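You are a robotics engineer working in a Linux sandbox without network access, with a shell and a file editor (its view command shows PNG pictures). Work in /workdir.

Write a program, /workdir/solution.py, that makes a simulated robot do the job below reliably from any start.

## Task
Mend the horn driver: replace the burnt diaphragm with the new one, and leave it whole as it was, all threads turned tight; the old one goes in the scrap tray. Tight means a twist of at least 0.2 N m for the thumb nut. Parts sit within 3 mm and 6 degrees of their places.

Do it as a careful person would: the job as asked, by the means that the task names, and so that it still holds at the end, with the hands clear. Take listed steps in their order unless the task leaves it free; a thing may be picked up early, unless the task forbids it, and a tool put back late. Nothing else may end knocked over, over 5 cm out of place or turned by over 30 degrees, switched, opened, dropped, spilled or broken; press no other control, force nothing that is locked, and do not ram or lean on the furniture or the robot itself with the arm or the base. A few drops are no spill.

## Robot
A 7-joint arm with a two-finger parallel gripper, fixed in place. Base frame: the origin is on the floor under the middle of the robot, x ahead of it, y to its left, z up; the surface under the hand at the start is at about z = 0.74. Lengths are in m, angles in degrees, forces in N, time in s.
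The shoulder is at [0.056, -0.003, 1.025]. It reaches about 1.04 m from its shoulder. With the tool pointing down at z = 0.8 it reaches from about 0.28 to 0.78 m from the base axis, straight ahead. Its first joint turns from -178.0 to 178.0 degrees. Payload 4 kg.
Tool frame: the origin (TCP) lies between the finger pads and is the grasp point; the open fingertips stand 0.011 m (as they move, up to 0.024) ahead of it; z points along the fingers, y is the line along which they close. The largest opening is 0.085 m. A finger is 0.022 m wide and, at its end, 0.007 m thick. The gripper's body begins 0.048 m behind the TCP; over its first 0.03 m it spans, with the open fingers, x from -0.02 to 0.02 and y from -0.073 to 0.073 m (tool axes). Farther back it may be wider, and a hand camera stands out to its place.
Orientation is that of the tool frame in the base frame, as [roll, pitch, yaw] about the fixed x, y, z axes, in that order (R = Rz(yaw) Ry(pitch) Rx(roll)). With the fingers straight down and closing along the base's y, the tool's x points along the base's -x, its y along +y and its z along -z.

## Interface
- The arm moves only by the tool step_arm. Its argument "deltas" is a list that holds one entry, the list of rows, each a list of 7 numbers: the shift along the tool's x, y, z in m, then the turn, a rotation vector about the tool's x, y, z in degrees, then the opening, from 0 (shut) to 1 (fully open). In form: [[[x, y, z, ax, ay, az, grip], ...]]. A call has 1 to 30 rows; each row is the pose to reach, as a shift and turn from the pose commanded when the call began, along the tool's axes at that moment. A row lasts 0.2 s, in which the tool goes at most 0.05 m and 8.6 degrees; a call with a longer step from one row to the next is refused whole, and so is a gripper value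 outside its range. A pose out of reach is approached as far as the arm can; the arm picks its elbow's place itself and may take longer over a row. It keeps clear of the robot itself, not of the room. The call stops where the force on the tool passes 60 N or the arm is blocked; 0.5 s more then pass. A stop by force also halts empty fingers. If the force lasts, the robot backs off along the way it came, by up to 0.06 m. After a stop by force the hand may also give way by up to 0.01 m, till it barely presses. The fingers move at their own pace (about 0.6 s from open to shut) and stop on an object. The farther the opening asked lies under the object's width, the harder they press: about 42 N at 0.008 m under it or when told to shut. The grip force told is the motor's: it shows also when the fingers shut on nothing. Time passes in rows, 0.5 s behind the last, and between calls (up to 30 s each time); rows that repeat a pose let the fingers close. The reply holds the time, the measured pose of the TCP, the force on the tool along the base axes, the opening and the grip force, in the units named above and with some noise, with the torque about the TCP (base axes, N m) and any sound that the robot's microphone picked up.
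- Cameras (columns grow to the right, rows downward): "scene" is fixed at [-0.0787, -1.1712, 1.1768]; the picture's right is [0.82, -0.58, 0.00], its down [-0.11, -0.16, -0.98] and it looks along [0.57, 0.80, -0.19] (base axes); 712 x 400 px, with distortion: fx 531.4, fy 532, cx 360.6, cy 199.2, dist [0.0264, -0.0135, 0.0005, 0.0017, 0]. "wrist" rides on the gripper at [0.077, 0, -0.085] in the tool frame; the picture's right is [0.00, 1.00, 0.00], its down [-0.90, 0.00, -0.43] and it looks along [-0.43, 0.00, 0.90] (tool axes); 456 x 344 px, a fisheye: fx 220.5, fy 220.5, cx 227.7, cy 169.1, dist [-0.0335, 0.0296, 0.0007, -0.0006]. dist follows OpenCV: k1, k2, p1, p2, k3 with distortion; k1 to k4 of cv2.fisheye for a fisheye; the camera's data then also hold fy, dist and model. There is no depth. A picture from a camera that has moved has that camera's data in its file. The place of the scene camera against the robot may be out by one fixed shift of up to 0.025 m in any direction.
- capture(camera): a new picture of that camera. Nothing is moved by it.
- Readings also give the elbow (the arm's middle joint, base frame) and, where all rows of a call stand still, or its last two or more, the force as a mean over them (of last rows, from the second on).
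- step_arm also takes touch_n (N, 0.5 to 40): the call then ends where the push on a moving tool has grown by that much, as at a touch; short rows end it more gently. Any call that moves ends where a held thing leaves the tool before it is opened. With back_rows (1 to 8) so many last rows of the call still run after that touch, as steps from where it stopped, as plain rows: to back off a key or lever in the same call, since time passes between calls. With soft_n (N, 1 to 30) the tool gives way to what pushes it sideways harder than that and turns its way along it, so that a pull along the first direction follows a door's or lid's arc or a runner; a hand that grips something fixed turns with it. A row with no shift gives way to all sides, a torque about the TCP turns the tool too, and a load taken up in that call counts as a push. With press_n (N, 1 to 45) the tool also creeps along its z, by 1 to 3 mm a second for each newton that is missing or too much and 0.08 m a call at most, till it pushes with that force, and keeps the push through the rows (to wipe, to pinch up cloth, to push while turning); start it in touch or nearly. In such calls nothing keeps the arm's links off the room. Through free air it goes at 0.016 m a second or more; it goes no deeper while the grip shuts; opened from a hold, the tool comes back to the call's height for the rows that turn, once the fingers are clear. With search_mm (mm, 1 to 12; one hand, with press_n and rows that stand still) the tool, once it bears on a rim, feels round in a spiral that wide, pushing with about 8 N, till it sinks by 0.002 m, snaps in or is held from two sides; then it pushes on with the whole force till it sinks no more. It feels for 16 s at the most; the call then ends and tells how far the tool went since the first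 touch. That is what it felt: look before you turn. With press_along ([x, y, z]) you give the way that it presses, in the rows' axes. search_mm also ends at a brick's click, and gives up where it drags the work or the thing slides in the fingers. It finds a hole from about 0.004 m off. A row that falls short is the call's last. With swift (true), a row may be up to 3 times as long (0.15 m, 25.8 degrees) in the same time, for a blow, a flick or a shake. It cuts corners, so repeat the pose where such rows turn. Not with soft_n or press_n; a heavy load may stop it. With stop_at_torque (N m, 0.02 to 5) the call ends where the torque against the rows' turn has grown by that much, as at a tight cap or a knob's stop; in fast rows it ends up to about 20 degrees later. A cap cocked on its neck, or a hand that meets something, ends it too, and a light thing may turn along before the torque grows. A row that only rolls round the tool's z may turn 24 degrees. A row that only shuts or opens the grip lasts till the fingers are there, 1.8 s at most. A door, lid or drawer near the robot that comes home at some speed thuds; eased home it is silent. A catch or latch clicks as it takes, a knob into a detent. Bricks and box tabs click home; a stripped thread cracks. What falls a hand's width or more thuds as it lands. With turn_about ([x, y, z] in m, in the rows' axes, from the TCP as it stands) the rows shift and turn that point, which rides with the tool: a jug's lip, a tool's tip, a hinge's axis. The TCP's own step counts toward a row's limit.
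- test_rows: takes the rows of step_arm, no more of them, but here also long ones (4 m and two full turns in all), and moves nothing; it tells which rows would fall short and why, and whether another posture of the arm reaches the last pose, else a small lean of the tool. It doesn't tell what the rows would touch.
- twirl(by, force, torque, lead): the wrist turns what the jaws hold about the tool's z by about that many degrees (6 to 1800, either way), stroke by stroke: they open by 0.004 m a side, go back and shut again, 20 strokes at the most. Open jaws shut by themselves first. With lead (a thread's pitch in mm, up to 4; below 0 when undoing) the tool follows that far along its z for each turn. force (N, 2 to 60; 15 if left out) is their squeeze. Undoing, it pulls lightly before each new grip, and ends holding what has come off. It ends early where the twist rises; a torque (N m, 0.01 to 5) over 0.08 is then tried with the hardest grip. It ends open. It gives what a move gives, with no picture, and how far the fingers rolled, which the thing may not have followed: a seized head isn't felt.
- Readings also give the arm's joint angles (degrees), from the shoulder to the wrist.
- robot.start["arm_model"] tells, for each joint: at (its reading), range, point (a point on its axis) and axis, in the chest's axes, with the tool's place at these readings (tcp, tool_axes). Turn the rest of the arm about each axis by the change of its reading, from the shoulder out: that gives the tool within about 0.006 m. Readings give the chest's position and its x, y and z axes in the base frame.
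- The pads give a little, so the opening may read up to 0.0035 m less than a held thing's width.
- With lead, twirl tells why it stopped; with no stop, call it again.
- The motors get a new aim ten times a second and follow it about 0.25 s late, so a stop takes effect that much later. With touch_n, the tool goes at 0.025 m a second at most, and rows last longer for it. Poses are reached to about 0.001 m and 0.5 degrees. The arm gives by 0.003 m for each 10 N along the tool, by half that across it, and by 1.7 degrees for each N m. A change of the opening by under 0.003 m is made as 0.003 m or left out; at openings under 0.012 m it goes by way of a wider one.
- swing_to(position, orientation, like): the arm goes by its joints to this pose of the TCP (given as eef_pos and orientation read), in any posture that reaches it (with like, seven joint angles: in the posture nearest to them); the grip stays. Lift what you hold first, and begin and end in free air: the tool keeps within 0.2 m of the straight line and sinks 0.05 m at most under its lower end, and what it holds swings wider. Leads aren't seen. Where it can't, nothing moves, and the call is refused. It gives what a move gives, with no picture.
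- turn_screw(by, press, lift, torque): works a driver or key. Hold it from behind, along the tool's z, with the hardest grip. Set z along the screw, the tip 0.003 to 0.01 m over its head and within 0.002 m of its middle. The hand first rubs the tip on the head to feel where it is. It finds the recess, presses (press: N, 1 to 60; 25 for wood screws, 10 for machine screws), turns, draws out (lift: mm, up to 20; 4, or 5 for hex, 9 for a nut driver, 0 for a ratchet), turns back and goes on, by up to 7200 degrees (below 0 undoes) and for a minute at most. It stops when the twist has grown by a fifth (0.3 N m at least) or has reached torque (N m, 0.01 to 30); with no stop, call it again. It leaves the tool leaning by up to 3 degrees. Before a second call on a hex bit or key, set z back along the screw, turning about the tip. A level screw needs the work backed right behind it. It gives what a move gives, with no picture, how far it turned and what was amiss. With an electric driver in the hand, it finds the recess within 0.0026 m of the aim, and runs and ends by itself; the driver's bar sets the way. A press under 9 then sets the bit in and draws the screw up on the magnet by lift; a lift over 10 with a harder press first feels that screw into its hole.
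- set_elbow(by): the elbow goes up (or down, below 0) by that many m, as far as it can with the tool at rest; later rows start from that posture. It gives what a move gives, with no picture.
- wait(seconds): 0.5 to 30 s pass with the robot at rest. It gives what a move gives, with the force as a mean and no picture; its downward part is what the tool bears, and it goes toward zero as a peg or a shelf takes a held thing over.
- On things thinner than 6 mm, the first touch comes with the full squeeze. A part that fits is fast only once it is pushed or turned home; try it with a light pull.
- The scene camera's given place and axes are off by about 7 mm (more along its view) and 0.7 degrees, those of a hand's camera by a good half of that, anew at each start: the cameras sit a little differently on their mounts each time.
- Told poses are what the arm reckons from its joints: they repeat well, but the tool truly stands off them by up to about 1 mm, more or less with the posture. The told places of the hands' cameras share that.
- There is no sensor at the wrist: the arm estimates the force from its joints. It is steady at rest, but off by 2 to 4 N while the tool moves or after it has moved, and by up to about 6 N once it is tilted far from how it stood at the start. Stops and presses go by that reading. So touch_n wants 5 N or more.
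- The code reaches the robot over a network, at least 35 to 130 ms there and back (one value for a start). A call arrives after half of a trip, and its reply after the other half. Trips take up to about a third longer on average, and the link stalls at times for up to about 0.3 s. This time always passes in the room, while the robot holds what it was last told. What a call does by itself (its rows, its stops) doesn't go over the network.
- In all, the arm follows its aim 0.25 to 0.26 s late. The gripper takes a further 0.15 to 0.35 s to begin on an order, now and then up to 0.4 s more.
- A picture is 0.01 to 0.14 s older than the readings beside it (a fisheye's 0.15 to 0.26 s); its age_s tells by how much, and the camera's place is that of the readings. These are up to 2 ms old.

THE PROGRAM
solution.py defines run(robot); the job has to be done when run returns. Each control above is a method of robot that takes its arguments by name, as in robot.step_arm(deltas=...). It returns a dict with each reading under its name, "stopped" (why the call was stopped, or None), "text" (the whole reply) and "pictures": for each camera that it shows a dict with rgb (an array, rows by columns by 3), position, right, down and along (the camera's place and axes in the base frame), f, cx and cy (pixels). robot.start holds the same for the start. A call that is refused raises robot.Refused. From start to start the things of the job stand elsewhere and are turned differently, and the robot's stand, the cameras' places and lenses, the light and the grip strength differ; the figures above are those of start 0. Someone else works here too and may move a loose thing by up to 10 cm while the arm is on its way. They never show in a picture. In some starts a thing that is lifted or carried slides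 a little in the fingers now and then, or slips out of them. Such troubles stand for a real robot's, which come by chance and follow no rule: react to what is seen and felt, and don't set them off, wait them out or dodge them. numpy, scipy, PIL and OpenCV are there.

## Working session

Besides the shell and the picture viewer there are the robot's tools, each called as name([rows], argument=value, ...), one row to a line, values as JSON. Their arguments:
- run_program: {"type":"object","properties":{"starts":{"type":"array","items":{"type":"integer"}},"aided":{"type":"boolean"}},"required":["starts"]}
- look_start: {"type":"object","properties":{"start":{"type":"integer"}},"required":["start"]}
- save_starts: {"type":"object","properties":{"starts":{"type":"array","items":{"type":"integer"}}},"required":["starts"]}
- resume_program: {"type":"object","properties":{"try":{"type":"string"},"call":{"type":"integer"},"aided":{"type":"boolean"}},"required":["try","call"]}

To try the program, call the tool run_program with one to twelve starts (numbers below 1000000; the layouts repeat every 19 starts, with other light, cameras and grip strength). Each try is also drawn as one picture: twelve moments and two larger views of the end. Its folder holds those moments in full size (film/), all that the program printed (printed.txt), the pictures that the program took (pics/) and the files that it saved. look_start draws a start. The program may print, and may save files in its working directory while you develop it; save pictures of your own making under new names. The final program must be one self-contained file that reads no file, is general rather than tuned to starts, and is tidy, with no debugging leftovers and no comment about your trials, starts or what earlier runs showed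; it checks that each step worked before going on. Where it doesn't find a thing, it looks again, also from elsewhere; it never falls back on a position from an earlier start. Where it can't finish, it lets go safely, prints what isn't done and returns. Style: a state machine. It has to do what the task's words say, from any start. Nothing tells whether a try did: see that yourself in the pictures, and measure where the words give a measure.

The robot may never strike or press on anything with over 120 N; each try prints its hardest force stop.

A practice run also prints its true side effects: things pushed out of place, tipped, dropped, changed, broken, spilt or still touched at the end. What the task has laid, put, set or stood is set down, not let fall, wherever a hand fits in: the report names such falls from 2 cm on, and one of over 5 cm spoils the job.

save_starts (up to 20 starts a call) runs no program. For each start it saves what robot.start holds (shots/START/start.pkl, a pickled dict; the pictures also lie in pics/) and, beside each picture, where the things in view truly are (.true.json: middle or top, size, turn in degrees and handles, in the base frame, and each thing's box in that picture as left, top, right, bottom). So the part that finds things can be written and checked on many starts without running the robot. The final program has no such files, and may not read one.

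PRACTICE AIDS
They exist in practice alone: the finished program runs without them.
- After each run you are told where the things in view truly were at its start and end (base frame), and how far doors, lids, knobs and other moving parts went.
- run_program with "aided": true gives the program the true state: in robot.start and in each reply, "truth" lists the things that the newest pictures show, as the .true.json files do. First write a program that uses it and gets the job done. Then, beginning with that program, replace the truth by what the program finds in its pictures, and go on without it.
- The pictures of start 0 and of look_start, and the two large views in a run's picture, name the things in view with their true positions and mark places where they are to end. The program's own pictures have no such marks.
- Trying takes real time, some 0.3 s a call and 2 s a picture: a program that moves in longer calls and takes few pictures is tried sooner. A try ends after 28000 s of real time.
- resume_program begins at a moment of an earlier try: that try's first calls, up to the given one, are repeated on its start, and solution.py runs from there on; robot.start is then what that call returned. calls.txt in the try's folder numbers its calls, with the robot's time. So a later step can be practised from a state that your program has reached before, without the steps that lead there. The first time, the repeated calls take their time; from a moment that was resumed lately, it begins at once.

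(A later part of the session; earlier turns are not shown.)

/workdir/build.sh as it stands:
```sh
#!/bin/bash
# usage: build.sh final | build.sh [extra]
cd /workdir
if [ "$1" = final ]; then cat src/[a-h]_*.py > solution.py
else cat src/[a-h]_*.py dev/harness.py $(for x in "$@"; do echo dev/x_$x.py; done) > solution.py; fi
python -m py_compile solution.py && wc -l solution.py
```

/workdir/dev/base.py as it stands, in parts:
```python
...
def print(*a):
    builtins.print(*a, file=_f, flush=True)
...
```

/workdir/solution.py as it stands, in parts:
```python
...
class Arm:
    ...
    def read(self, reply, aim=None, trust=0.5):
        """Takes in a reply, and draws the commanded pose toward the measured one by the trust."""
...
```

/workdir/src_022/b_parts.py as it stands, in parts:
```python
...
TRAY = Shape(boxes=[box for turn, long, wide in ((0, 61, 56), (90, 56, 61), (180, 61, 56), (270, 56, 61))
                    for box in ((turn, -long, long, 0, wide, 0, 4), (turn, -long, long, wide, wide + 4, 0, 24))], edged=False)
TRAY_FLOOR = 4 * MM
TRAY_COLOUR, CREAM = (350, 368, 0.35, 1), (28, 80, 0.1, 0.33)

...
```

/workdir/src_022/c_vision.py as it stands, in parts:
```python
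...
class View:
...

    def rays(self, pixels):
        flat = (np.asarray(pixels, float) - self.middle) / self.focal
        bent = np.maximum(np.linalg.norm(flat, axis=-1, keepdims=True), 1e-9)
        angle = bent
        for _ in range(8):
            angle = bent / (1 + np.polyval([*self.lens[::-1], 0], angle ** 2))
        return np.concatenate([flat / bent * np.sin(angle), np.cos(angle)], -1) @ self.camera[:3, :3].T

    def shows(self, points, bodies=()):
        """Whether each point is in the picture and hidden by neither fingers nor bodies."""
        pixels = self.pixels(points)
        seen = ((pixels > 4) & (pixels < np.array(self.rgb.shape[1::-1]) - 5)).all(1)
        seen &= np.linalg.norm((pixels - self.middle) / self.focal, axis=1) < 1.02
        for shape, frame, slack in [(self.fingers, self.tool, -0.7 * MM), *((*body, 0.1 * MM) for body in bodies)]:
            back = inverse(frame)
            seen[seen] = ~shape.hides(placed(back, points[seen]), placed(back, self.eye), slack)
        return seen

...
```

View /tmp/m.png

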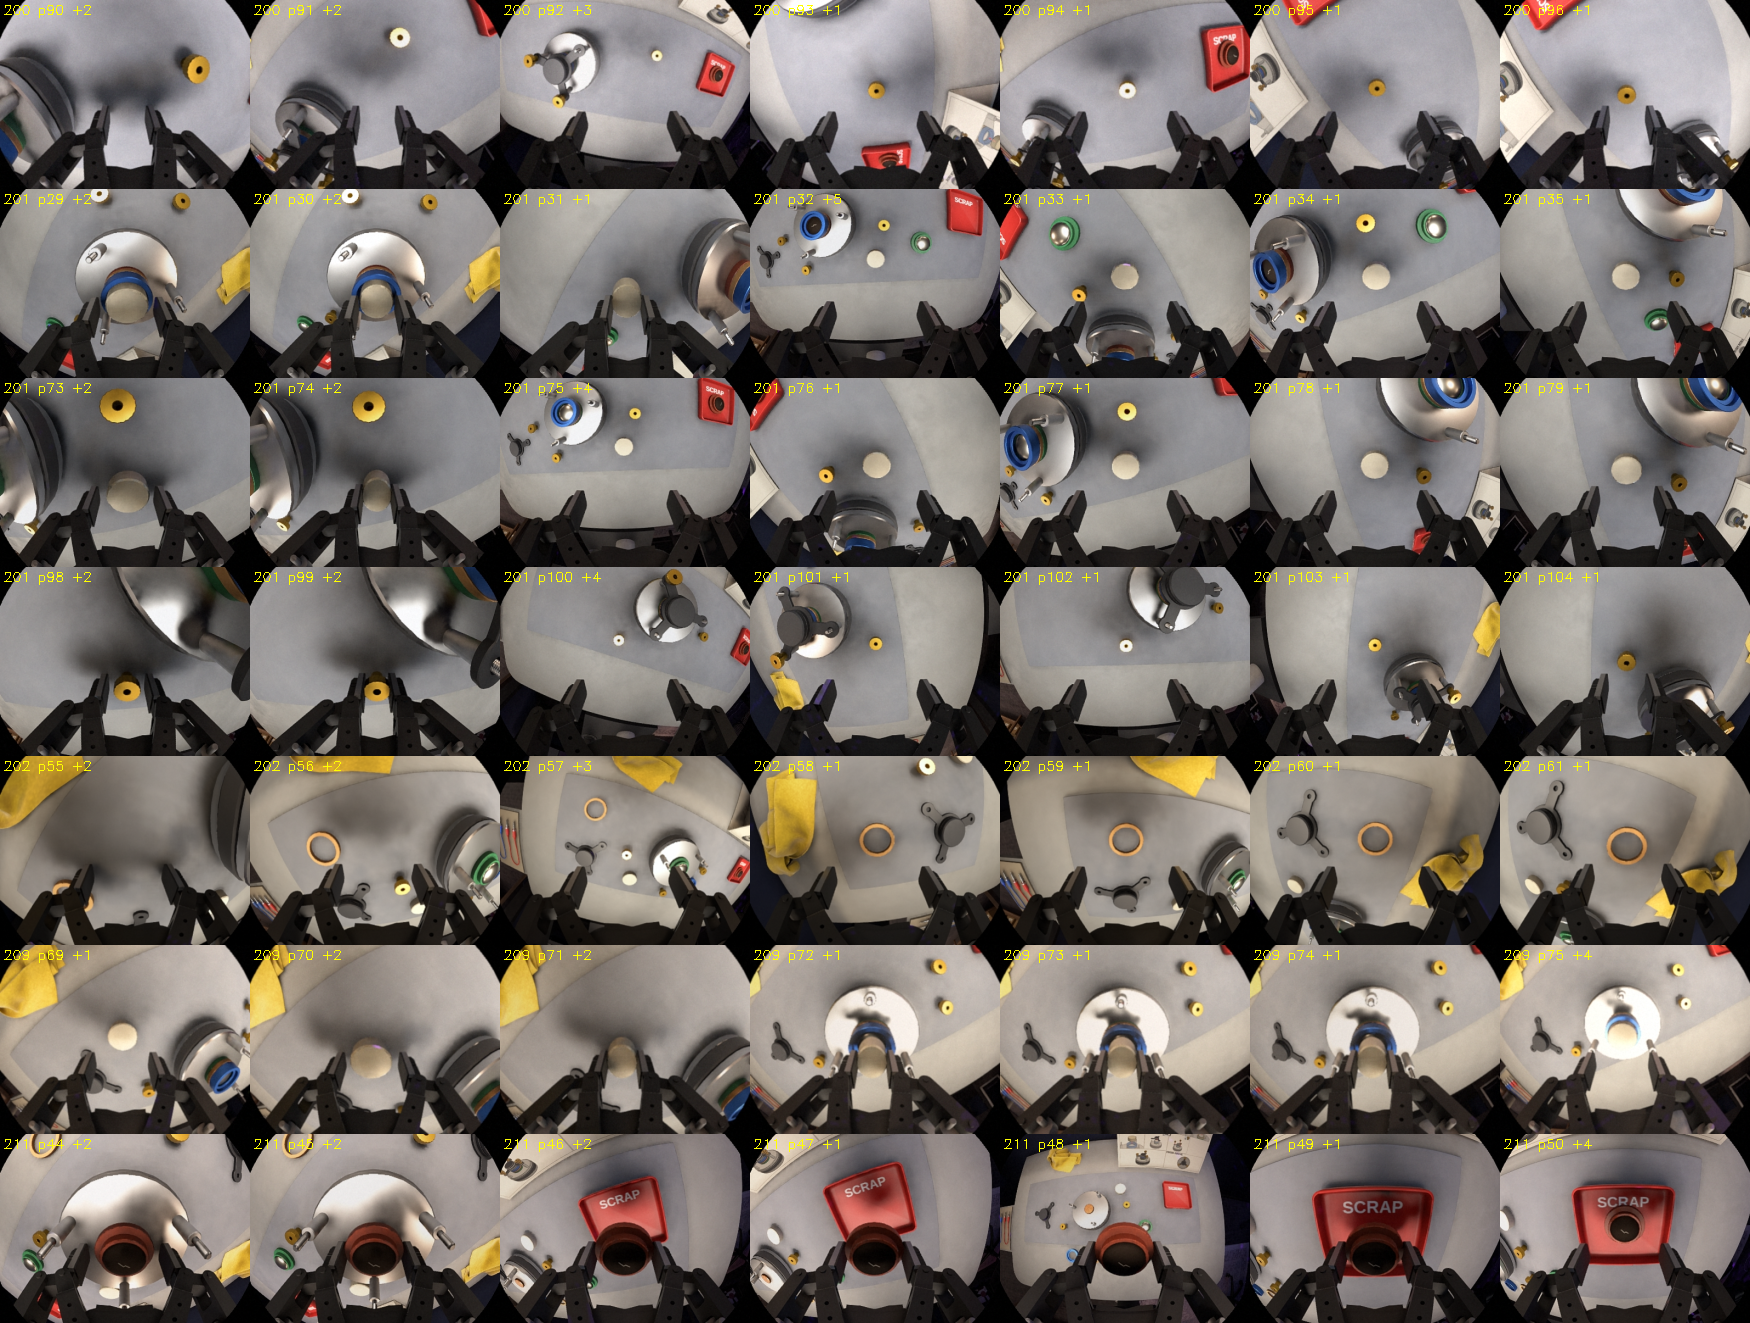

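```bash
cd /workdir && ./build.sh mix
```

```text
1978 solution.py
```

run_program(starts=[143,144,148,149,150,151,152,153,154,155,156,157], aided=true)

```text
start 143: the program ran to its end; ended at 1356 s after 531 calls; force stops 0; side effects: none; picture: runs/023_start143/film.png
truly, at the start (base frame, m): driver magnet middle [0.58, 0.256, 0.803], turned -135.0 degrees; new diaphragm middle [0.454, -0.025, 0.76], turned 42.0 degrees; cork gasket middle [0.58, 0.256, 0.817], turned -135.0 degrees; clamp ring middle [0.58, 0.256, 0.829], turned -135.0 degrees; back cover middle [0.591, 0.245, 0.851], turned -135.0 degrees; thumb nut middle [0.623, 0.213, 0.859], turned -135.0 degrees; thumb nut middle [0.596, 0.314, 0.859], turned -135.0 degrees; thumb nut middle [0.522, 0.24, 0.859], turned -135.0 degrees; burnt diaphragm middle [0.58, 0.256, 0.816], turned -135.0 degrees; scrap tray top [0.641, -0.165, 0.752], turned -89.0 degrees; grey bench mat middle [0.585, 0.154, 0.744], turned -89.0 degrees
truly, at the end (base frame, m): driver magnet middle [0.581, 0.256, 0.803], turned -135.0 degrees; new diaphragm middle [0.58, 0.257, 0.816], turned 33.0 degrees; cork gasket middle [0.58, 0.258, 0.817], turned -135.0 degrees; clamp ring middle [0.58, 0.258, 0.829], turned -133.0 degrees; back cover middle [0.591, 0.246, 0.851], turned -135.0 degrees; thumb nut middle [0.623, 0.214, 0.859], turned -106.0 degrees; thumb nut middle [0.596, 0.314, 0.859], turned -81.0 degrees; thumb nut middle [0.523, 0.241, 0.859], turned -44.0 degrees; burnt diaphragm middle [0.629, -0.167, 0.764], turned 23.0 degrees; scrap tray top [0.641, -0.165, 0.752], turned -89.0 degrees; grey bench mat middle [0.585, 0.154, 0.744], turned -89.0 degrees; yellow duster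 middle [0.882, 0.419, 0.758], its own corners [[0.931, 0.53, 0.744], [0.893, 0.439, 0.741], [0.824, 0.302, 0.741], [0.779, 0.348, 0.742]], 20% lying open
The driver is mended.

start 144: the program ran to its end; ended at 1317 s after 522 calls; force stops 0; side effects: none; picture: runs/023_start144/film.png
truly, at the start (base frame, m): driver magnet middle [0.621, 0.098, 0.803], turned -52.0 degrees; new diaphragm middle [0.565, -0.138, 0.76], turned -153.0 degrees; cork gasket middle [0.621, 0.098, 0.817], turned -52.0 degrees; clamp ring middle [0.621, 0.098, 0.829], turned -52.0 degrees; back cover middle [0.633, 0.108, 0.851], turned -52.0 degrees; thumb nut middle [0.668, 0.135, 0.859], turned -52.0 degrees; thumb nut middle [0.565, 0.121, 0.859], turned -52.0 degrees; thumb nut middle [0.63, 0.039, 0.859], turned -52.0 degrees; burnt diaphragm middle [0.621, 0.098, 0.816], turned -52.0 degrees; scrap tray top [0.665, -0.28, 0.752], turned -90.0 degrees; scrap tray middle [0.665, -0.28, 0.76], turned -90.0 degrees
truly, at the end (base frame, m): driver magnet middle [0.621, 0.099, 0.803], turned -52.0 degrees; new diaphragm middle [0.622, 0.098, 0.816], turned -164.0 degrees; cork gasket middle [0.622, 0.098, 0.817], turned -52.0 degrees; clamp ring middle [0.622, 0.099, 0.829], turned -102.0 degrees; back cover middle [0.633, 0.108, 0.851], turned -51.0 degrees; thumb nut middle [0.668, 0.136, 0.859], turned 145.0 degrees; thumb nut middle [0.565, 0.121, 0.859], turned -23.0 degrees; thumb nut middle [0.63, 0.039, 0.859], turned -10.0 degrees; burnt diaphragm middle [0.65, -0.279, 0.764], turned 176.0 degrees; scrap tray top [0.665, -0.28, 0.752], turned -90.0 degrees; grey bench mat middle [0.615, 0.04, 0.744], turned -90.0 degrees; yellow duster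 middle [0.882, 0.319, 0.758], its own corners [[0.931, 0.43, 0.744], [0.894, 0.338, 0.741], [0.824, 0.202, 0.741], [0.779, 0.248, 0.742]], 20% lying open; scrap tray middle [0.665, -0.28, 0.76], turned -90.0 degrees
The driver is mended.

start 148: the program ran to its end; ended at 1211 s after 456 calls; force stops 0; side effects: none; picture: runs/023_start148/film.png
truly, at the start (base frame, m): driver magnet middle [0.61, 0.115, 0.803], turned -96.0 degrees; new diaphragm middle [0.466, -0.18, 0.76], turned 68.0 degrees; cork gasket middle [0.61, 0.115, 0.817], turned -96.0 degrees; clamp ring middle [0.61, 0.115, 0.829], turned -96.0 degrees; back cover middle [0.625, 0.114, 0.851], turned -96.0 degrees; thumb nut middle [0.67, 0.109, 0.859], turned -96.0 degrees; thumb nut middle [0.586, 0.17, 0.859], turned -96.0 degrees; thumb nut middle [0.575, 0.066, 0.859], turned -96.0 degrees; burnt diaphragm middle [0.61, 0.115, 0.816], turned -96.0 degrees; scrap tray top [0.661, -0.316, 0.752], turned -90.0 degrees
truly, at the end (base frame, m): driver magnet middle [0.611, 0.116, 0.803], turned -96.0 degrees; clamp ring middle [0.61, 0.115, 0.829], turned -66.0 degrees; back cover middle [0.605, 0.13, 0.851], turned 24.0 degrees; thumb nut middle [0.671, 0.11, 0.859], turned -81.0 degrees; thumb nut middle [0.586, 0.17, 0.859], turned -76.0 degrees; thumb nut middle [0.576, 0.067, 0.859], turned -55.0 degrees; burnt diaphragm middle [0.659, -0.316, 0.764], turned -121.0 degrees; scrap tray top [0.661, -0.316, 0.752], turned -90.0 degrees; grey bench mat middle [0.611, 0.004, 0.744], turned -90.0 degrees; yellow duster middle [0.882, 0.269, 0.758], its own corners [[0.931, 0.38, 0.744], [0.894, 0.288, 0.741], [0.824, 0.152, 0.741], [0.779, 0.198, 0.742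]], 20% lying open
The driver is mended.

start 149: the program ran to its end; ended at 1370 s after 508 calls; force stops 0; side effects: none; picture: runs/023_start149/film.png
truly, at the start (base frame, m): driver magnet middle [0.643, 0.09, 0.803], turned -68.0 degrees; new diaphragm middle [0.448, -0.095, 0.759], turned -132.0 degrees; cork gasket middle [0.643, 0.09, 0.817], turned -68.0 degrees; clamp ring middle [0.643, 0.09, 0.829], turned -68.0 degrees; back cover middle [0.657, 0.096, 0.851], turned -68.0 degrees; thumb nut middle [0.699, 0.112, 0.859], turned -68.0 degrees; thumb nut middle [0.596, 0.127, 0.859], turned -68.0 degrees; thumb nut middle [0.635, 0.031, 0.859], turned -68.0 degrees; burnt diaphragm middle [0.643, 0.09, 0.816], turned -68.0 degrees; scrap tray top [0.665, -0.28, 0.752], turned -90.0 degrees
truly, at the end (base frame, m): driver magnet middle [0.644, 0.09, 0.803], turned -68.0 degrees; new diaphragm middle [0.645, 0.091, 0.816], turned -107.0 degrees; cork gasket middle [0.645, 0.092, 0.817], turned -46.0 degrees; clamp ring middle [0.645, 0.09, 0.829], turned -68.0 degrees; back cover middle [0.658, 0.096, 0.851], turned -67.0 degrees; thumb nut middle [0.7, 0.113, 0.859], turned -124.0 degrees; thumb nut middle [0.597, 0.127, 0.859], turned -13.0 degrees; thumb nut middle [0.636, 0.031, 0.859], turned -84.0 degrees; burnt diaphragm middle [0.655, -0.278, 0.764], turned 179.0 degrees; scrap tray top [0.665, -0.28, 0.752], turned -90.0 degrees; grey bench mat middle [0.615, 0.04, 0.744], turned -90.0 degrees; yellow duster middle [0.882, 0.319, 0.758], its own corners [[0.931, 0.43, 0.744], [0.894, 0.338, 0.741], [0.824, 0.202, 0.741], [0.779, 0.248, 0.742]], 20% lying open; scrap tray middle [0.665, -0.28, 0.76], turned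 -90.0 degrees
The driver is mended.

start 150: the program ran to its end; ended at 1188 s after 459 calls; force stops 0; side effects: none; picture: runs/023_start150/film.png
truly, at the start (base frame, m): driver magnet middle [0.59, 0.052, 0.803], turned -92.0 degrees; new diaphragm middle [0.5, -0.143, 0.759], turned 80.0 degrees; cork gasket middle [0.59, 0.052, 0.817], turned -92.0 degrees; clamp ring middle [0.59, 0.052, 0.829], turned -92.0 degrees; back cover middle [0.606, 0.052, 0.851], turned -92.0 degrees; thumb nut middle [0.65, 0.05, 0.859], turned -92.0 degrees; thumb nut middle [0.562, 0.105, 0.859], turned -92.0 degrees; thumb nut middle [0.559, 0.001, 0.859], turned -92.0 degrees; burnt diaphragm middle [0.59, 0.052, 0.816], turned -92.0 degrees; scrap tray top [0.715, -0.33, 0.752], turned -90.0 degrees; grey bench mat middle [0.665, -0.01, 0.744], turned -90.0 degrees
truly, at the end (base frame, m): driver magnet middle [0.591, 0.05, 0.803], turned -92.0 degrees; new diaphragm middle [0.592, 0.05, 0.816], turned 79.0 degrees; cork gasket middle [0.592, 0.05, 0.817], turned -100.0 degrees; clamp ring middle [0.592, 0.05, 0.829], turned -122.0 degrees; back cover middle [0.606, 0.049, 0.851], turned -92.0 degrees; thumb nut middle [0.651, 0.049, 0.859], turned -62.0 degrees; thumb nut middle [0.563, 0.103, 0.859], turned -40.0 degrees; thumb nut middle [0.559, -0.001, 0.859], turned -53.0 degrees; burnt diaphragm middle [0.704, -0.324, 0.764], turned 165.0 degrees; scrap tray top [0.715, -0.331, 0.752], turned -90.0 degrees; grey bench mat middle [0.665, -0.011, 0.744], turned -90.0 degrees
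The driver is mended.

start 151: the program ran to its end; ended at 1306 s after 507 calls; force stops 0; side effects: none; picture: runs/023_start151/film.png
truly, at the start (base frame, m): driver magnet middle [0.622, 0.147, 0.803], turned -129.0 degrees; new diaphragm middle [0.474, -0.125, 0.76], turned 120.0 degrees; cork gasket middle [0.622, 0.147, 0.817], turned -129.0 degrees; clamp ring middle [0.622, 0.147, 0.829], turned -129.0 degrees; back cover middle [0.634, 0.138, 0.851], turned -129.0 degrees; thumb nut middle [0.669, 0.11, 0.859], turned -129.0 degrees; thumb nut middle [0.632, 0.207, 0.859], turned -129.0 degrees; thumb nut middle [0.566, 0.126, 0.859], turned -129.0 degrees; burnt diaphragm middle [0.622, 0.147, 0.816], turned -129.0 degrees; scrap tray top [0.653, -0.255, 0.752], turned -89.0 degrees; grey bench mat middle [0.598, 0.064, 0.744], turned -89.0 degrees
truly, at the end (base frame, m): driver magnet middle [0.623, 0.147, 0.803], turned -129.0 degrees; new diaphragm middle [0.622, 0.146, 0.816], turned 101.0 degrees; cork gasket middle [0.622, 0.145, 0.817], turned 135.0 degrees; clamp ring middle [0.622, 0.145, 0.829], turned -131.0 degrees; back cover middle [0.635, 0.137, 0.851], turned -128.0 degrees; thumb nut middle [0.669, 0.109, 0.859], turned -105.0 degrees; thumb nut middle [0.632, 0.206, 0.859], turned -77.0 degrees; thumb nut middle [0.567, 0.125, 0.859], turned -36.0 degrees; burnt diaphragm middle [0.644, -0.255, 0.764], turned 120.0 degrees; scrap tray top [0.653, -0.255, 0.752], turned -89.0 degrees; grey bench mat middle [0.598, 0.064, 0.744], turned -89.0 degrees; yellow duster middle [0.882, 0.319, 0.758], its own corners [[0.931, 0.43, 0.744], [0.894, 0.338, 0.741], [0.824, 0.202, 0.741], [0.779, 0.248,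 0.742]], 20% lying open
The driver is mended.

start 152: the program ran to its end; ended at 1303 s after 510 calls; force stops 0; side effects: none; picture: runs/023_start152/film.png
truly, at the start (base frame, m): driver magnet middle [0.607, 0.003, 0.803], turned -118.0 degrees; new diaphragm middle [0.53, -0.19, 0.76], turned -107.0 degrees; cork gasket middle [0.607, 0.003, 0.817], turned -118.0 degrees; back cover middle [0.621, -0.004, 0.851], turned -118.0 degrees; thumb nut middle [0.66, -0.025, 0.859], turned -118.0 degrees; thumb nut middle [0.605, 0.063, 0.859], turned -118.0 degrees; thumb nut middle [0.556, -0.029, 0.859], turned -118.0 degrees; burnt diaphragm middle [0.607, 0.003, 0.816], turned -118.0 degrees; scrap tray top [0.715, -0.33, 0.752], turned -90.0 degrees
truly, at the end (base frame, m): driver magnet middle [0.608, 0.002, 0.803], turned -118.0 degrees; new diaphragm middle [0.608, 0.002, 0.816], turned -76.0 degrees; cork gasket middle [0.607, 0.001, 0.817], turned -119.0 degrees; back cover middle [0.621, -0.006, 0.851], turned -118.0 degrees; thumb nut middle [0.66, -0.026, 0.859], turned -60.0 degrees; thumb nut middle [0.606, 0.062, 0.859], turned -63.0 degrees; thumb nut middle [0.557, -0.029, 0.859], turned -21.0 degrees; burnt diaphragm middle [0.72, -0.333, 0.764], turned -151.0 degrees; scrap tray top [0.715, -0.33, 0.752], turned -90.0 degrees; grey bench mat middle [0.665, -0.01, 0.744], turned -90.0 degrees; scrap tray middle [0.715, -0.33, 0.76], turned -90.0 degrees
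The driver is mended.

start 153: the program ran to its end; ended at 1415 s after 550 calls; force stops 0; side effects: none; picture: runs/023_start153/film.png
truly, at the start (base frame, m): driver magnet middle [0.575, -0.025, 0.803], turned -105.0 degrees; new diaphragm middle [0.54, -0.18, 0.76], turned -90.0 degrees; cork gasket middle [0.575, -0.025, 0.817], turned -105.0 degrees; clamp ring middle [0.575, -0.025, 0.829], turned -105.0 degrees; back cover middle [0.589, -0.029, 0.851], turned -105.0 degrees; thumb nut middle [0.633, -0.04, 0.859], turned -105.0 degrees; thumb nut middle [0.559, 0.033, 0.859], turned -105.0 degrees; thumb nut middle [0.532, -0.067, 0.859], turned -105.0 degrees; burnt diaphragm middle [0.575, -0.025, 0.816], turned -105.0 degrees; scrap tray top [0.665, -0.33, 0.752], turned -90.0 degrees
truly, at the end (base frame, m): driver magnet middle [0.576, -0.025, 0.803], turned -105.0 degrees; new diaphragm middle [0.577, -0.025, 0.816], turned -74.0 degrees; cork gasket middle [0.577, -0.025, 0.817], turned -110.0 degrees; clamp ring middle [0.577, -0.026, 0.829], turned 168.0 degrees; back cover middle [0.59, -0.03, 0.851], turned -105.0 degrees; thumb nut middle [0.634, -0.04, 0.859], turned -61.0 degrees; thumb nut middle [0.56, 0.033, 0.859], turned -5.0 degrees; thumb nut middle [0.534, -0.068, 0.859], turned -63.0 degrees; burnt diaphragm middle [0.66, -0.331, 0.764], turned -59.0 degrees; scrap tray top [0.665, -0.33, 0.752], turned -90.0 degrees; grey bench mat middle [0.616, -0.01, 0.744], turned -90.0 degrees; scrap tray middle [0.665, -0.33, 0.76], turned -90.0 degrees; driver leaflet middle [0.88, -0.33, 0.873], turned -90.0 degrees
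The driver is mended.

start 154: the program ran to its end; ended at 1236 s after 495 calls; force stops 0; side effects: none; picture: runs/023_start154/film.png
truly, at the start (base frame, m): driver magnet middle [0.621, 0.158, 0.803], turned -129.0 degrees; new diaphragm middle [0.559, -0.053, 0.76], turned 69.0 degrees; cork gasket middle [0.621, 0.158, 0.817], turned -129.0 degrees; clamp ring middle [0.621, 0.158, 0.829], turned -129.0 degrees; back cover middle [0.633, 0.149, 0.851], turned -129.0 degrees; thumb nut middle [0.668, 0.121, 0.859], turned -129.0 degrees; thumb nut middle [0.63, 0.218, 0.859], turned -129.0 degrees; thumb nut middle [0.565, 0.136, 0.859], turned -129.0 degrees; burnt diaphragm middle [0.621, 0.158, 0.816], turned -129.0 degrees; scrap tray top [0.697, -0.202, 0.752], turned -90.0 degrees; grey bench mat middle [0.645, 0.118, 0.744], turned -90.0 degrees
truly, at the end (base frame, m): driver magnet middle [0.621, 0.159, 0.803], turned -129.0 degrees; new diaphragm middle [0.622, 0.158, 0.816], turned 84.0 degrees; cork gasket middle [0.622, 0.158, 0.817], turned -133.0 degrees; clamp ring middle [0.622, 0.158, 0.829], turned -152.0 degrees; back cover middle [0.634, 0.149, 0.851], turned -129.0 degrees; thumb nut middle [0.668, 0.121, 0.859], turned -114.0 degrees; thumb nut middle [0.63, 0.218, 0.859], turned -96.0 degrees; thumb nut middle [0.566, 0.137, 0.859], turned -125.0 degrees; burnt diaphragm middle [0.701, -0.202, 0.764], turned -29.0 degrees; scrap tray top [0.697, -0.202, 0.752], turned -90.0 degrees; grey bench mat middle [0.646, 0.118, 0.744], turned -90.0 degrees; scrap tray middle [0.697, -0.202, 0.76], turned -90.0 degrees; yellow duster middle [0.932, 0.369, 0.758], its own corners [[0.981, 0.48, 0.744],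 [0.944, 0.388, 0.741], [0.874, 0.252, 0.741], [0.829, 0.298, 0.742]], 20% lying open
The driver is mended.

start 155: the program ran to its end; ended at 1232 s after 463 calls; force stops 0; side effects: none; picture: runs/023_start155/film.png
truly, at the start (base frame, m): driver magnet middle [0.671, 0.122, 0.803], turned -99.0 degrees; new diaphragm middle [0.561, -0.117, 0.76], turned -130.0 degrees; cork gasket middle [0.671, 0.122, 0.817], turned -99.0 degrees; clamp ring middle [0.671, 0.122, 0.829], turned -99.0 degrees; back cover middle [0.686, 0.12, 0.851], turned -99.0 degrees; thumb nut middle [0.73, 0.112, 0.859], turned -99.0 degrees; thumb nut middle [0.65, 0.178, 0.859], turned -99.0 degrees; thumb nut middle [0.633, 0.075, 0.859], turned -99.0 degrees; burnt diaphragm middle [0.671, 0.122, 0.816], turned -99.0 degrees; scrap tray top [0.665, -0.28, 0.752], turned -90.0 degrees; grey bench mat middle [0.615, 0.04, 0.744], turned -90.0 degrees
truly, at the end (base frame, m): driver magnet middle [0.671, 0.122, 0.803], turned -99.0 degrees; new diaphragm middle [0.671, 0.121, 0.816], turned -140.0 degrees; cork gasket middle [0.671, 0.121, 0.817], turned -101.0 degrees; clamp ring middle [0.671, 0.122, 0.829], turned 24.0 degrees; back cover middle [0.686, 0.119, 0.851], turned -99.0 degrees; thumb nut middle [0.73, 0.112, 0.859], turned -77.0 degrees; thumb nut middle [0.65, 0.178, 0.859], turned -75.0 degrees; thumb nut middle [0.633, 0.075, 0.859], turned -35.0 degrees; burnt diaphragm middle [0.652, -0.281, 0.764], turned 0.0 degrees; scrap tray top [0.665, -0.28, 0.752], turned -90.0 degrees; grey bench mat middle [0.615, 0.04, 0.744], turned -90.0 degrees; yellow duster middle [0.882, 0.319, 0.758], its own corners [[0.931, 0.43, 0.744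], [0.894, 0.338, 0.741], [0.824, 0.202, 0.741], [0.779, 0.248, 0.742]], 20% lying open
The driver is mended.

start 156: the program ran to its end; ended at 1184 s after 430 calls; force stops 0; side effects: none; picture: runs/023_start156/film.png
truly, at the start (base frame, m): driver magnet middle [0.666, 0.19, 0.803], turned -145.0 degrees; new diaphragm middle [0.559, -0.099, 0.76], turned 132.0 degrees; cork gasket middle [0.666, 0.19, 0.817], turned -145.0 degrees; clamp ring middle [0.666, 0.19, 0.829], turned -145.0 degrees; back cover middle [0.675, 0.177, 0.851], turned -145.0 degrees; thumb nut middle [0.701, 0.141, 0.859], turned -145.0 degrees; thumb nut middle [0.691, 0.244, 0.859], turned -145.0 degrees; thumb nut middle [0.606, 0.184, 0.859], turned -145.0 degrees; burnt diaphragm middle [0.666, 0.19, 0.816], turned -145.0 degrees; scrap tray top [0.752, -0.27, 0.752], turned -90.0 degrees
truly, at the end (base frame, m): driver magnet middle [0.666, 0.189, 0.803], turned -145.0 degrees; new diaphragm middle [0.666, 0.189, 0.816], turned 160.0 degrees; cork gasket middle [0.666, 0.189, 0.817], turned -146.0 degrees; clamp ring middle [0.666, 0.188, 0.829], turned -144.0 degrees; back cover middle [0.674, 0.176, 0.851], turned -144.0 degrees; thumb nut middle [0.701, 0.14, 0.859], turned -133.0 degrees; thumb nut middle [0.691, 0.244, 0.859], turned -124.0 degrees; thumb nut middle [0.606, 0.183, 0.859], turned -111.0 degrees; burnt diaphragm middle [0.748, -0.269, 0.764], turned -120.0 degrees; scrap tray top [0.752, -0.271, 0.752], turned -90.0 degrees; grey bench mat middle [0.701, 0.049, 0.744], turned -90.0 degrees; yellow duster middle [0.982, 0.319, 0.758], its own corners [[1.031, 0.43, 0.744], [0.994, 0.338, 0.741], [0.924, 0.202, 0.741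], [0.879, 0.248, 0.742]], 20% lying open
The driver is mended.

start 157: the program ran to its end; ended at 1438 s after 554 calls; force stops 0; side effects: none; picture: runs/023_start157/film.png
truly, at the start (base frame, m): driver magnet middle [0.646, 0.035, 0.803], turned -61.0 degrees; new diaphragm middle [0.462, -0.146, 0.76], turned 156.0 degrees; cork gasket middle [0.646, 0.035, 0.817], turned -61.0 degrees; clamp ring middle [0.646, 0.035, 0.829], turned -61.0 degrees; back cover middle [0.659, 0.042, 0.851], turned -61.0 degrees; thumb nut middle [0.698, 0.064, 0.859], turned -61.0 degrees; thumb nut middle [0.594, 0.066, 0.859], turned -61.0 degrees; thumb nut middle [0.644, -0.025, 0.859], turned -61.0 degrees; burnt diaphragm middle [0.646, 0.035, 0.816], turned -61.0 degrees; scrap tray top [0.665, -0.28, 0.752], turned -90.0 degrees
truly, at the end (base frame, m): driver magnet middle [0.646, 0.034, 0.803], turned -61.0 degrees; new diaphragm middle [0.646, 0.034, 0.816], turned -174.0 degrees; cork gasket middle [0.646, 0.034, 0.817], turned -32.0 degrees; clamp ring middle [0.646, 0.034, 0.829], turned -60.0 degrees; back cover middle [0.66, 0.041, 0.851], turned -61.0 degrees; thumb nut middle [0.699, 0.063, 0.859], turned 124.0 degrees; thumb nut middle [0.595, 0.066, 0.859], turned 31.0 degrees; thumb nut middle [0.644, -0.026, 0.859], turned -29.0 degrees; burnt diaphragm middle [0.669, -0.28, 0.764], turned -150.0 degrees; scrap tray top [0.665, -0.28, 0.752], turned -90.0 degrees; grey bench mat middle [0.615, 0.04, 0.744], turned -90.0 degrees; scrap tray middle [0.665, -0.28, 0.76], turned -90.0 degrees; driver leaflet middle [0.88, -0.28, 0.873], turned -90.0 degrees; yellow duster middle [0.882, 0.319, 0.758], its own corners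 [[0.931, 0.43, 0.744], [0.894, 0.338, 0.741], [0.824, 0.202, 0.741], [0.779, 0.248, 0.742]], 20% lying open
The driver is mended.
```

```bash
cd /workdir && ./build.sh final && cmp solution.py dev/final_022.py && echo "same as run 022"
for f in runs/023_*/out.txt; do echo "${f:14:3} injected $(grep -c INJECTED $f) left-tool $(grep -c '>> .*left the tool' $f) twirls $(grep -c '>> .* twirl' $f) tight $(grep -c 'twirl.*torque asked' $f) short $(grep -c 'out of reach' $f) refused $(grep -c REFUSED $f) trace $(grep -c Traceback $f)"; done
grep -h SETBACK runs/023_*/out.txt | sed 's/ | at.*//' | sort | uniq -c | sort -rn
echo; grep -h "grasp w" runs/023_*/out.txt | awk '{print $3,$7}' | sort | uniq -c | sort -rn | head -20
```

```text
1867 solution.py
same as run 022
143 injected 4 left-tool 0 twirls 3 tight 3 short 0 refused 0 trace 0
144 injected 4 left-tool 1 twirls 3 tight 3 short 0 refused 0 trace 0
148 injected 4 left-tool 0 twirls 3 tight 3 short 0 refused 0 trace 0
149 injected 4 left-tool 0 twirls 3 tight 3 short 0 refused 0 trace 0
150 injected 4 left-tool 0 twirls 3 tight 3 short 0 refused 0 trace 0
151 injected 4 left-tool 0 twirls 3 tight 3 short 0 refused 0 trace 0
152 injected 4 left-tool 0 twirls 3 tight 3 short 0 refused 0 trace 0
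153 injected 4 left-tool 2 twirls 3 tight 3 short 0 refused 0 trace 0
154 injected 4 left-tool 0 twirls 3 tight 3 short 0 refused 0 trace 0
155 injected 4 left-tool 0 twirls 3 tight 3 short 0 refused 0 trace 0
156 injected 1 left-tool 0 twirls 3 tight 3 short 0 refused 0 trace 0
157 injected 4 left-tool 0 twirls 3 tight 3 short 0 refused 0 trace 0
     17   SETBACK the thumb nut has slipped out
      7   SETBACK the clamp ring has slipped out
      6   SETBACK the felt damper has slipped out
      6   SETBACK the cork gasket has slipped out
      6   SETBACK the back cover has slipped out
      3   SETBACK the new diaphragm has slipped out
      2   SETBACK the cork gasket has moved
      2   SETBACK the burnt diaphragm has slipped out
      1   SETBACK the thumb nut is not where it was
      1   SETBACK the thumb nut has moved
      1   SETBACK the felt damper does not go into its seat
      1   SETBACK the cork gasket is not where it was
      1   SETBACK the clamp ring has moved

     90 57.5 0
     49 25.0 0
     34 44.0 0
     28 54.0 0
      4 14.0 85
      2 63.8 72
```

```bash
cd /workdir && grep -nE "open\(|pickle|truth|TODO|debug|start [0-9]|run [0-9]|import " solution.py; awk 'length>125{print FILENAME":"NR": "length}' solution.py; grep -n "print(" solution.py; grep -nE "^\s*#" solution.py; python - <<'E'
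import ast,re,collections
s=open('solution.py').read(); t=ast.parse(s)
names=[n.name for n in ast.walk(t) if isinstance(n,(ast.FunctionDef,ast.ClassDef))]
names+=[x.id for n in t.body if isinstance(n,ast.Assign) for tg in n.targets for x in ast.walk(tg) if isinstance(x,ast.Name)]
print('used only once:',[n for n in set(names) if len(re.findall(r'\b'+n+r'\b',s))<2])
E
```

```text
7:import itertools
8:from dataclasses import dataclass
9:from enum import Enum, auto
10:from functools import cached_property, lru_cache
11:from typing import NamedTuple
13:import cv2
14:import numpy as np
15:from scipy.spatial.transform import Rotation
solution.py:217: 126
1659:        print('The driver is mended.')
1671:        print(f'The driver is not mended: {self.trouble or "a step does not get done"}.')
1673:            print(f'Not done: the {part.kind.name} {goal.value}.')
21:# ---------------------------------------------------------------- geometry
204:# ---------------------------------------------------------------- the things of the job
286:# ---------------------------------------------------------------- seeing
496:# ---------------------------------------------------------------- the bench from above
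639:# ---------------------------------------------------------------- the arm
791:# ---------------------------------------------------------------- what stands where
974:# ---------------------------------------------------------------- choosing holds
1200:# ---------------------------------------------------------------- finding things
1392:# ---------------------------------------------------------------- the job
1447:    # ---- states
1680:    # ---- moves
1793:    # ---- looks
used only once: ['rays', 'search', 'inspect', 'locate', 'withdraw', 'screw', 'give_up', 'calibrate', 'unscrew', 'survey', 'choose']
```

```bash
cd /workdir && export OMP_NUM_THREADS=1 && python - <<'E'
import sys,re; sys.path.insert(0,'dev'); from edit import sub
s=open('src/c_vision.py').read()
old=s[s.index('    def rays(self, pixels):'):s.index('    def shows(self')]
sub('c_vision.py',old,'')
sub('b_parts.py','''                    for box in ((turn, -long, long, 0, wide, 0, 4), (turn, -long, long, wide, wide + 4, 0, 24))], edged=False)
''','''                    for box in ((turn, -long, long, 0, wide, 0, 4), (turn, -long, long, wide, wide + 4, 0, 24))],
             edged=False)
''')
E
./build.sh final && diff dev/final_022.py solution.py; cp solution.py dev/final_024.py; (cd dev && python dry.py "[136]" | cut -c1-100)
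```

```text
1860 solution.py
217c217,218
<                     for box in ((turn, -long, long, 0, wide, 0, 4), (turn, -long, long, wide, wide + 4, 0, 24))], edged=False)
---
>                     for box in ((turn, -long, long, 0, wide, 0, 4), (turn, -long, long, wide, wide + 4, 0, 24))],
>              edged=False)
324,331d324
< 
<     def rays(self, pixels):
<         flat = (np.asarray(pixels, float) - self.middle) / self.focal
<         bent = np.maximum(np.linalg.norm(flat, axis=-1, keepdims=True), 1e-9)
<         angle = bent
<         for _ in range(8):
<             angle = bent / (1 + np.polyval([*self.lens[::-1], 0], angle ** 2))
<         return np.concatenate([flat / bent * np.sin(angle), np.cos(angle)], -1) @ self.camera[:3, :3].T
The driver is mended.
136 [0.67 0.12] rows 2143 calls 270 cpu 10 [('thum', 596, 236), ('thum', 548, 68), ('thum', 620, -4)
```

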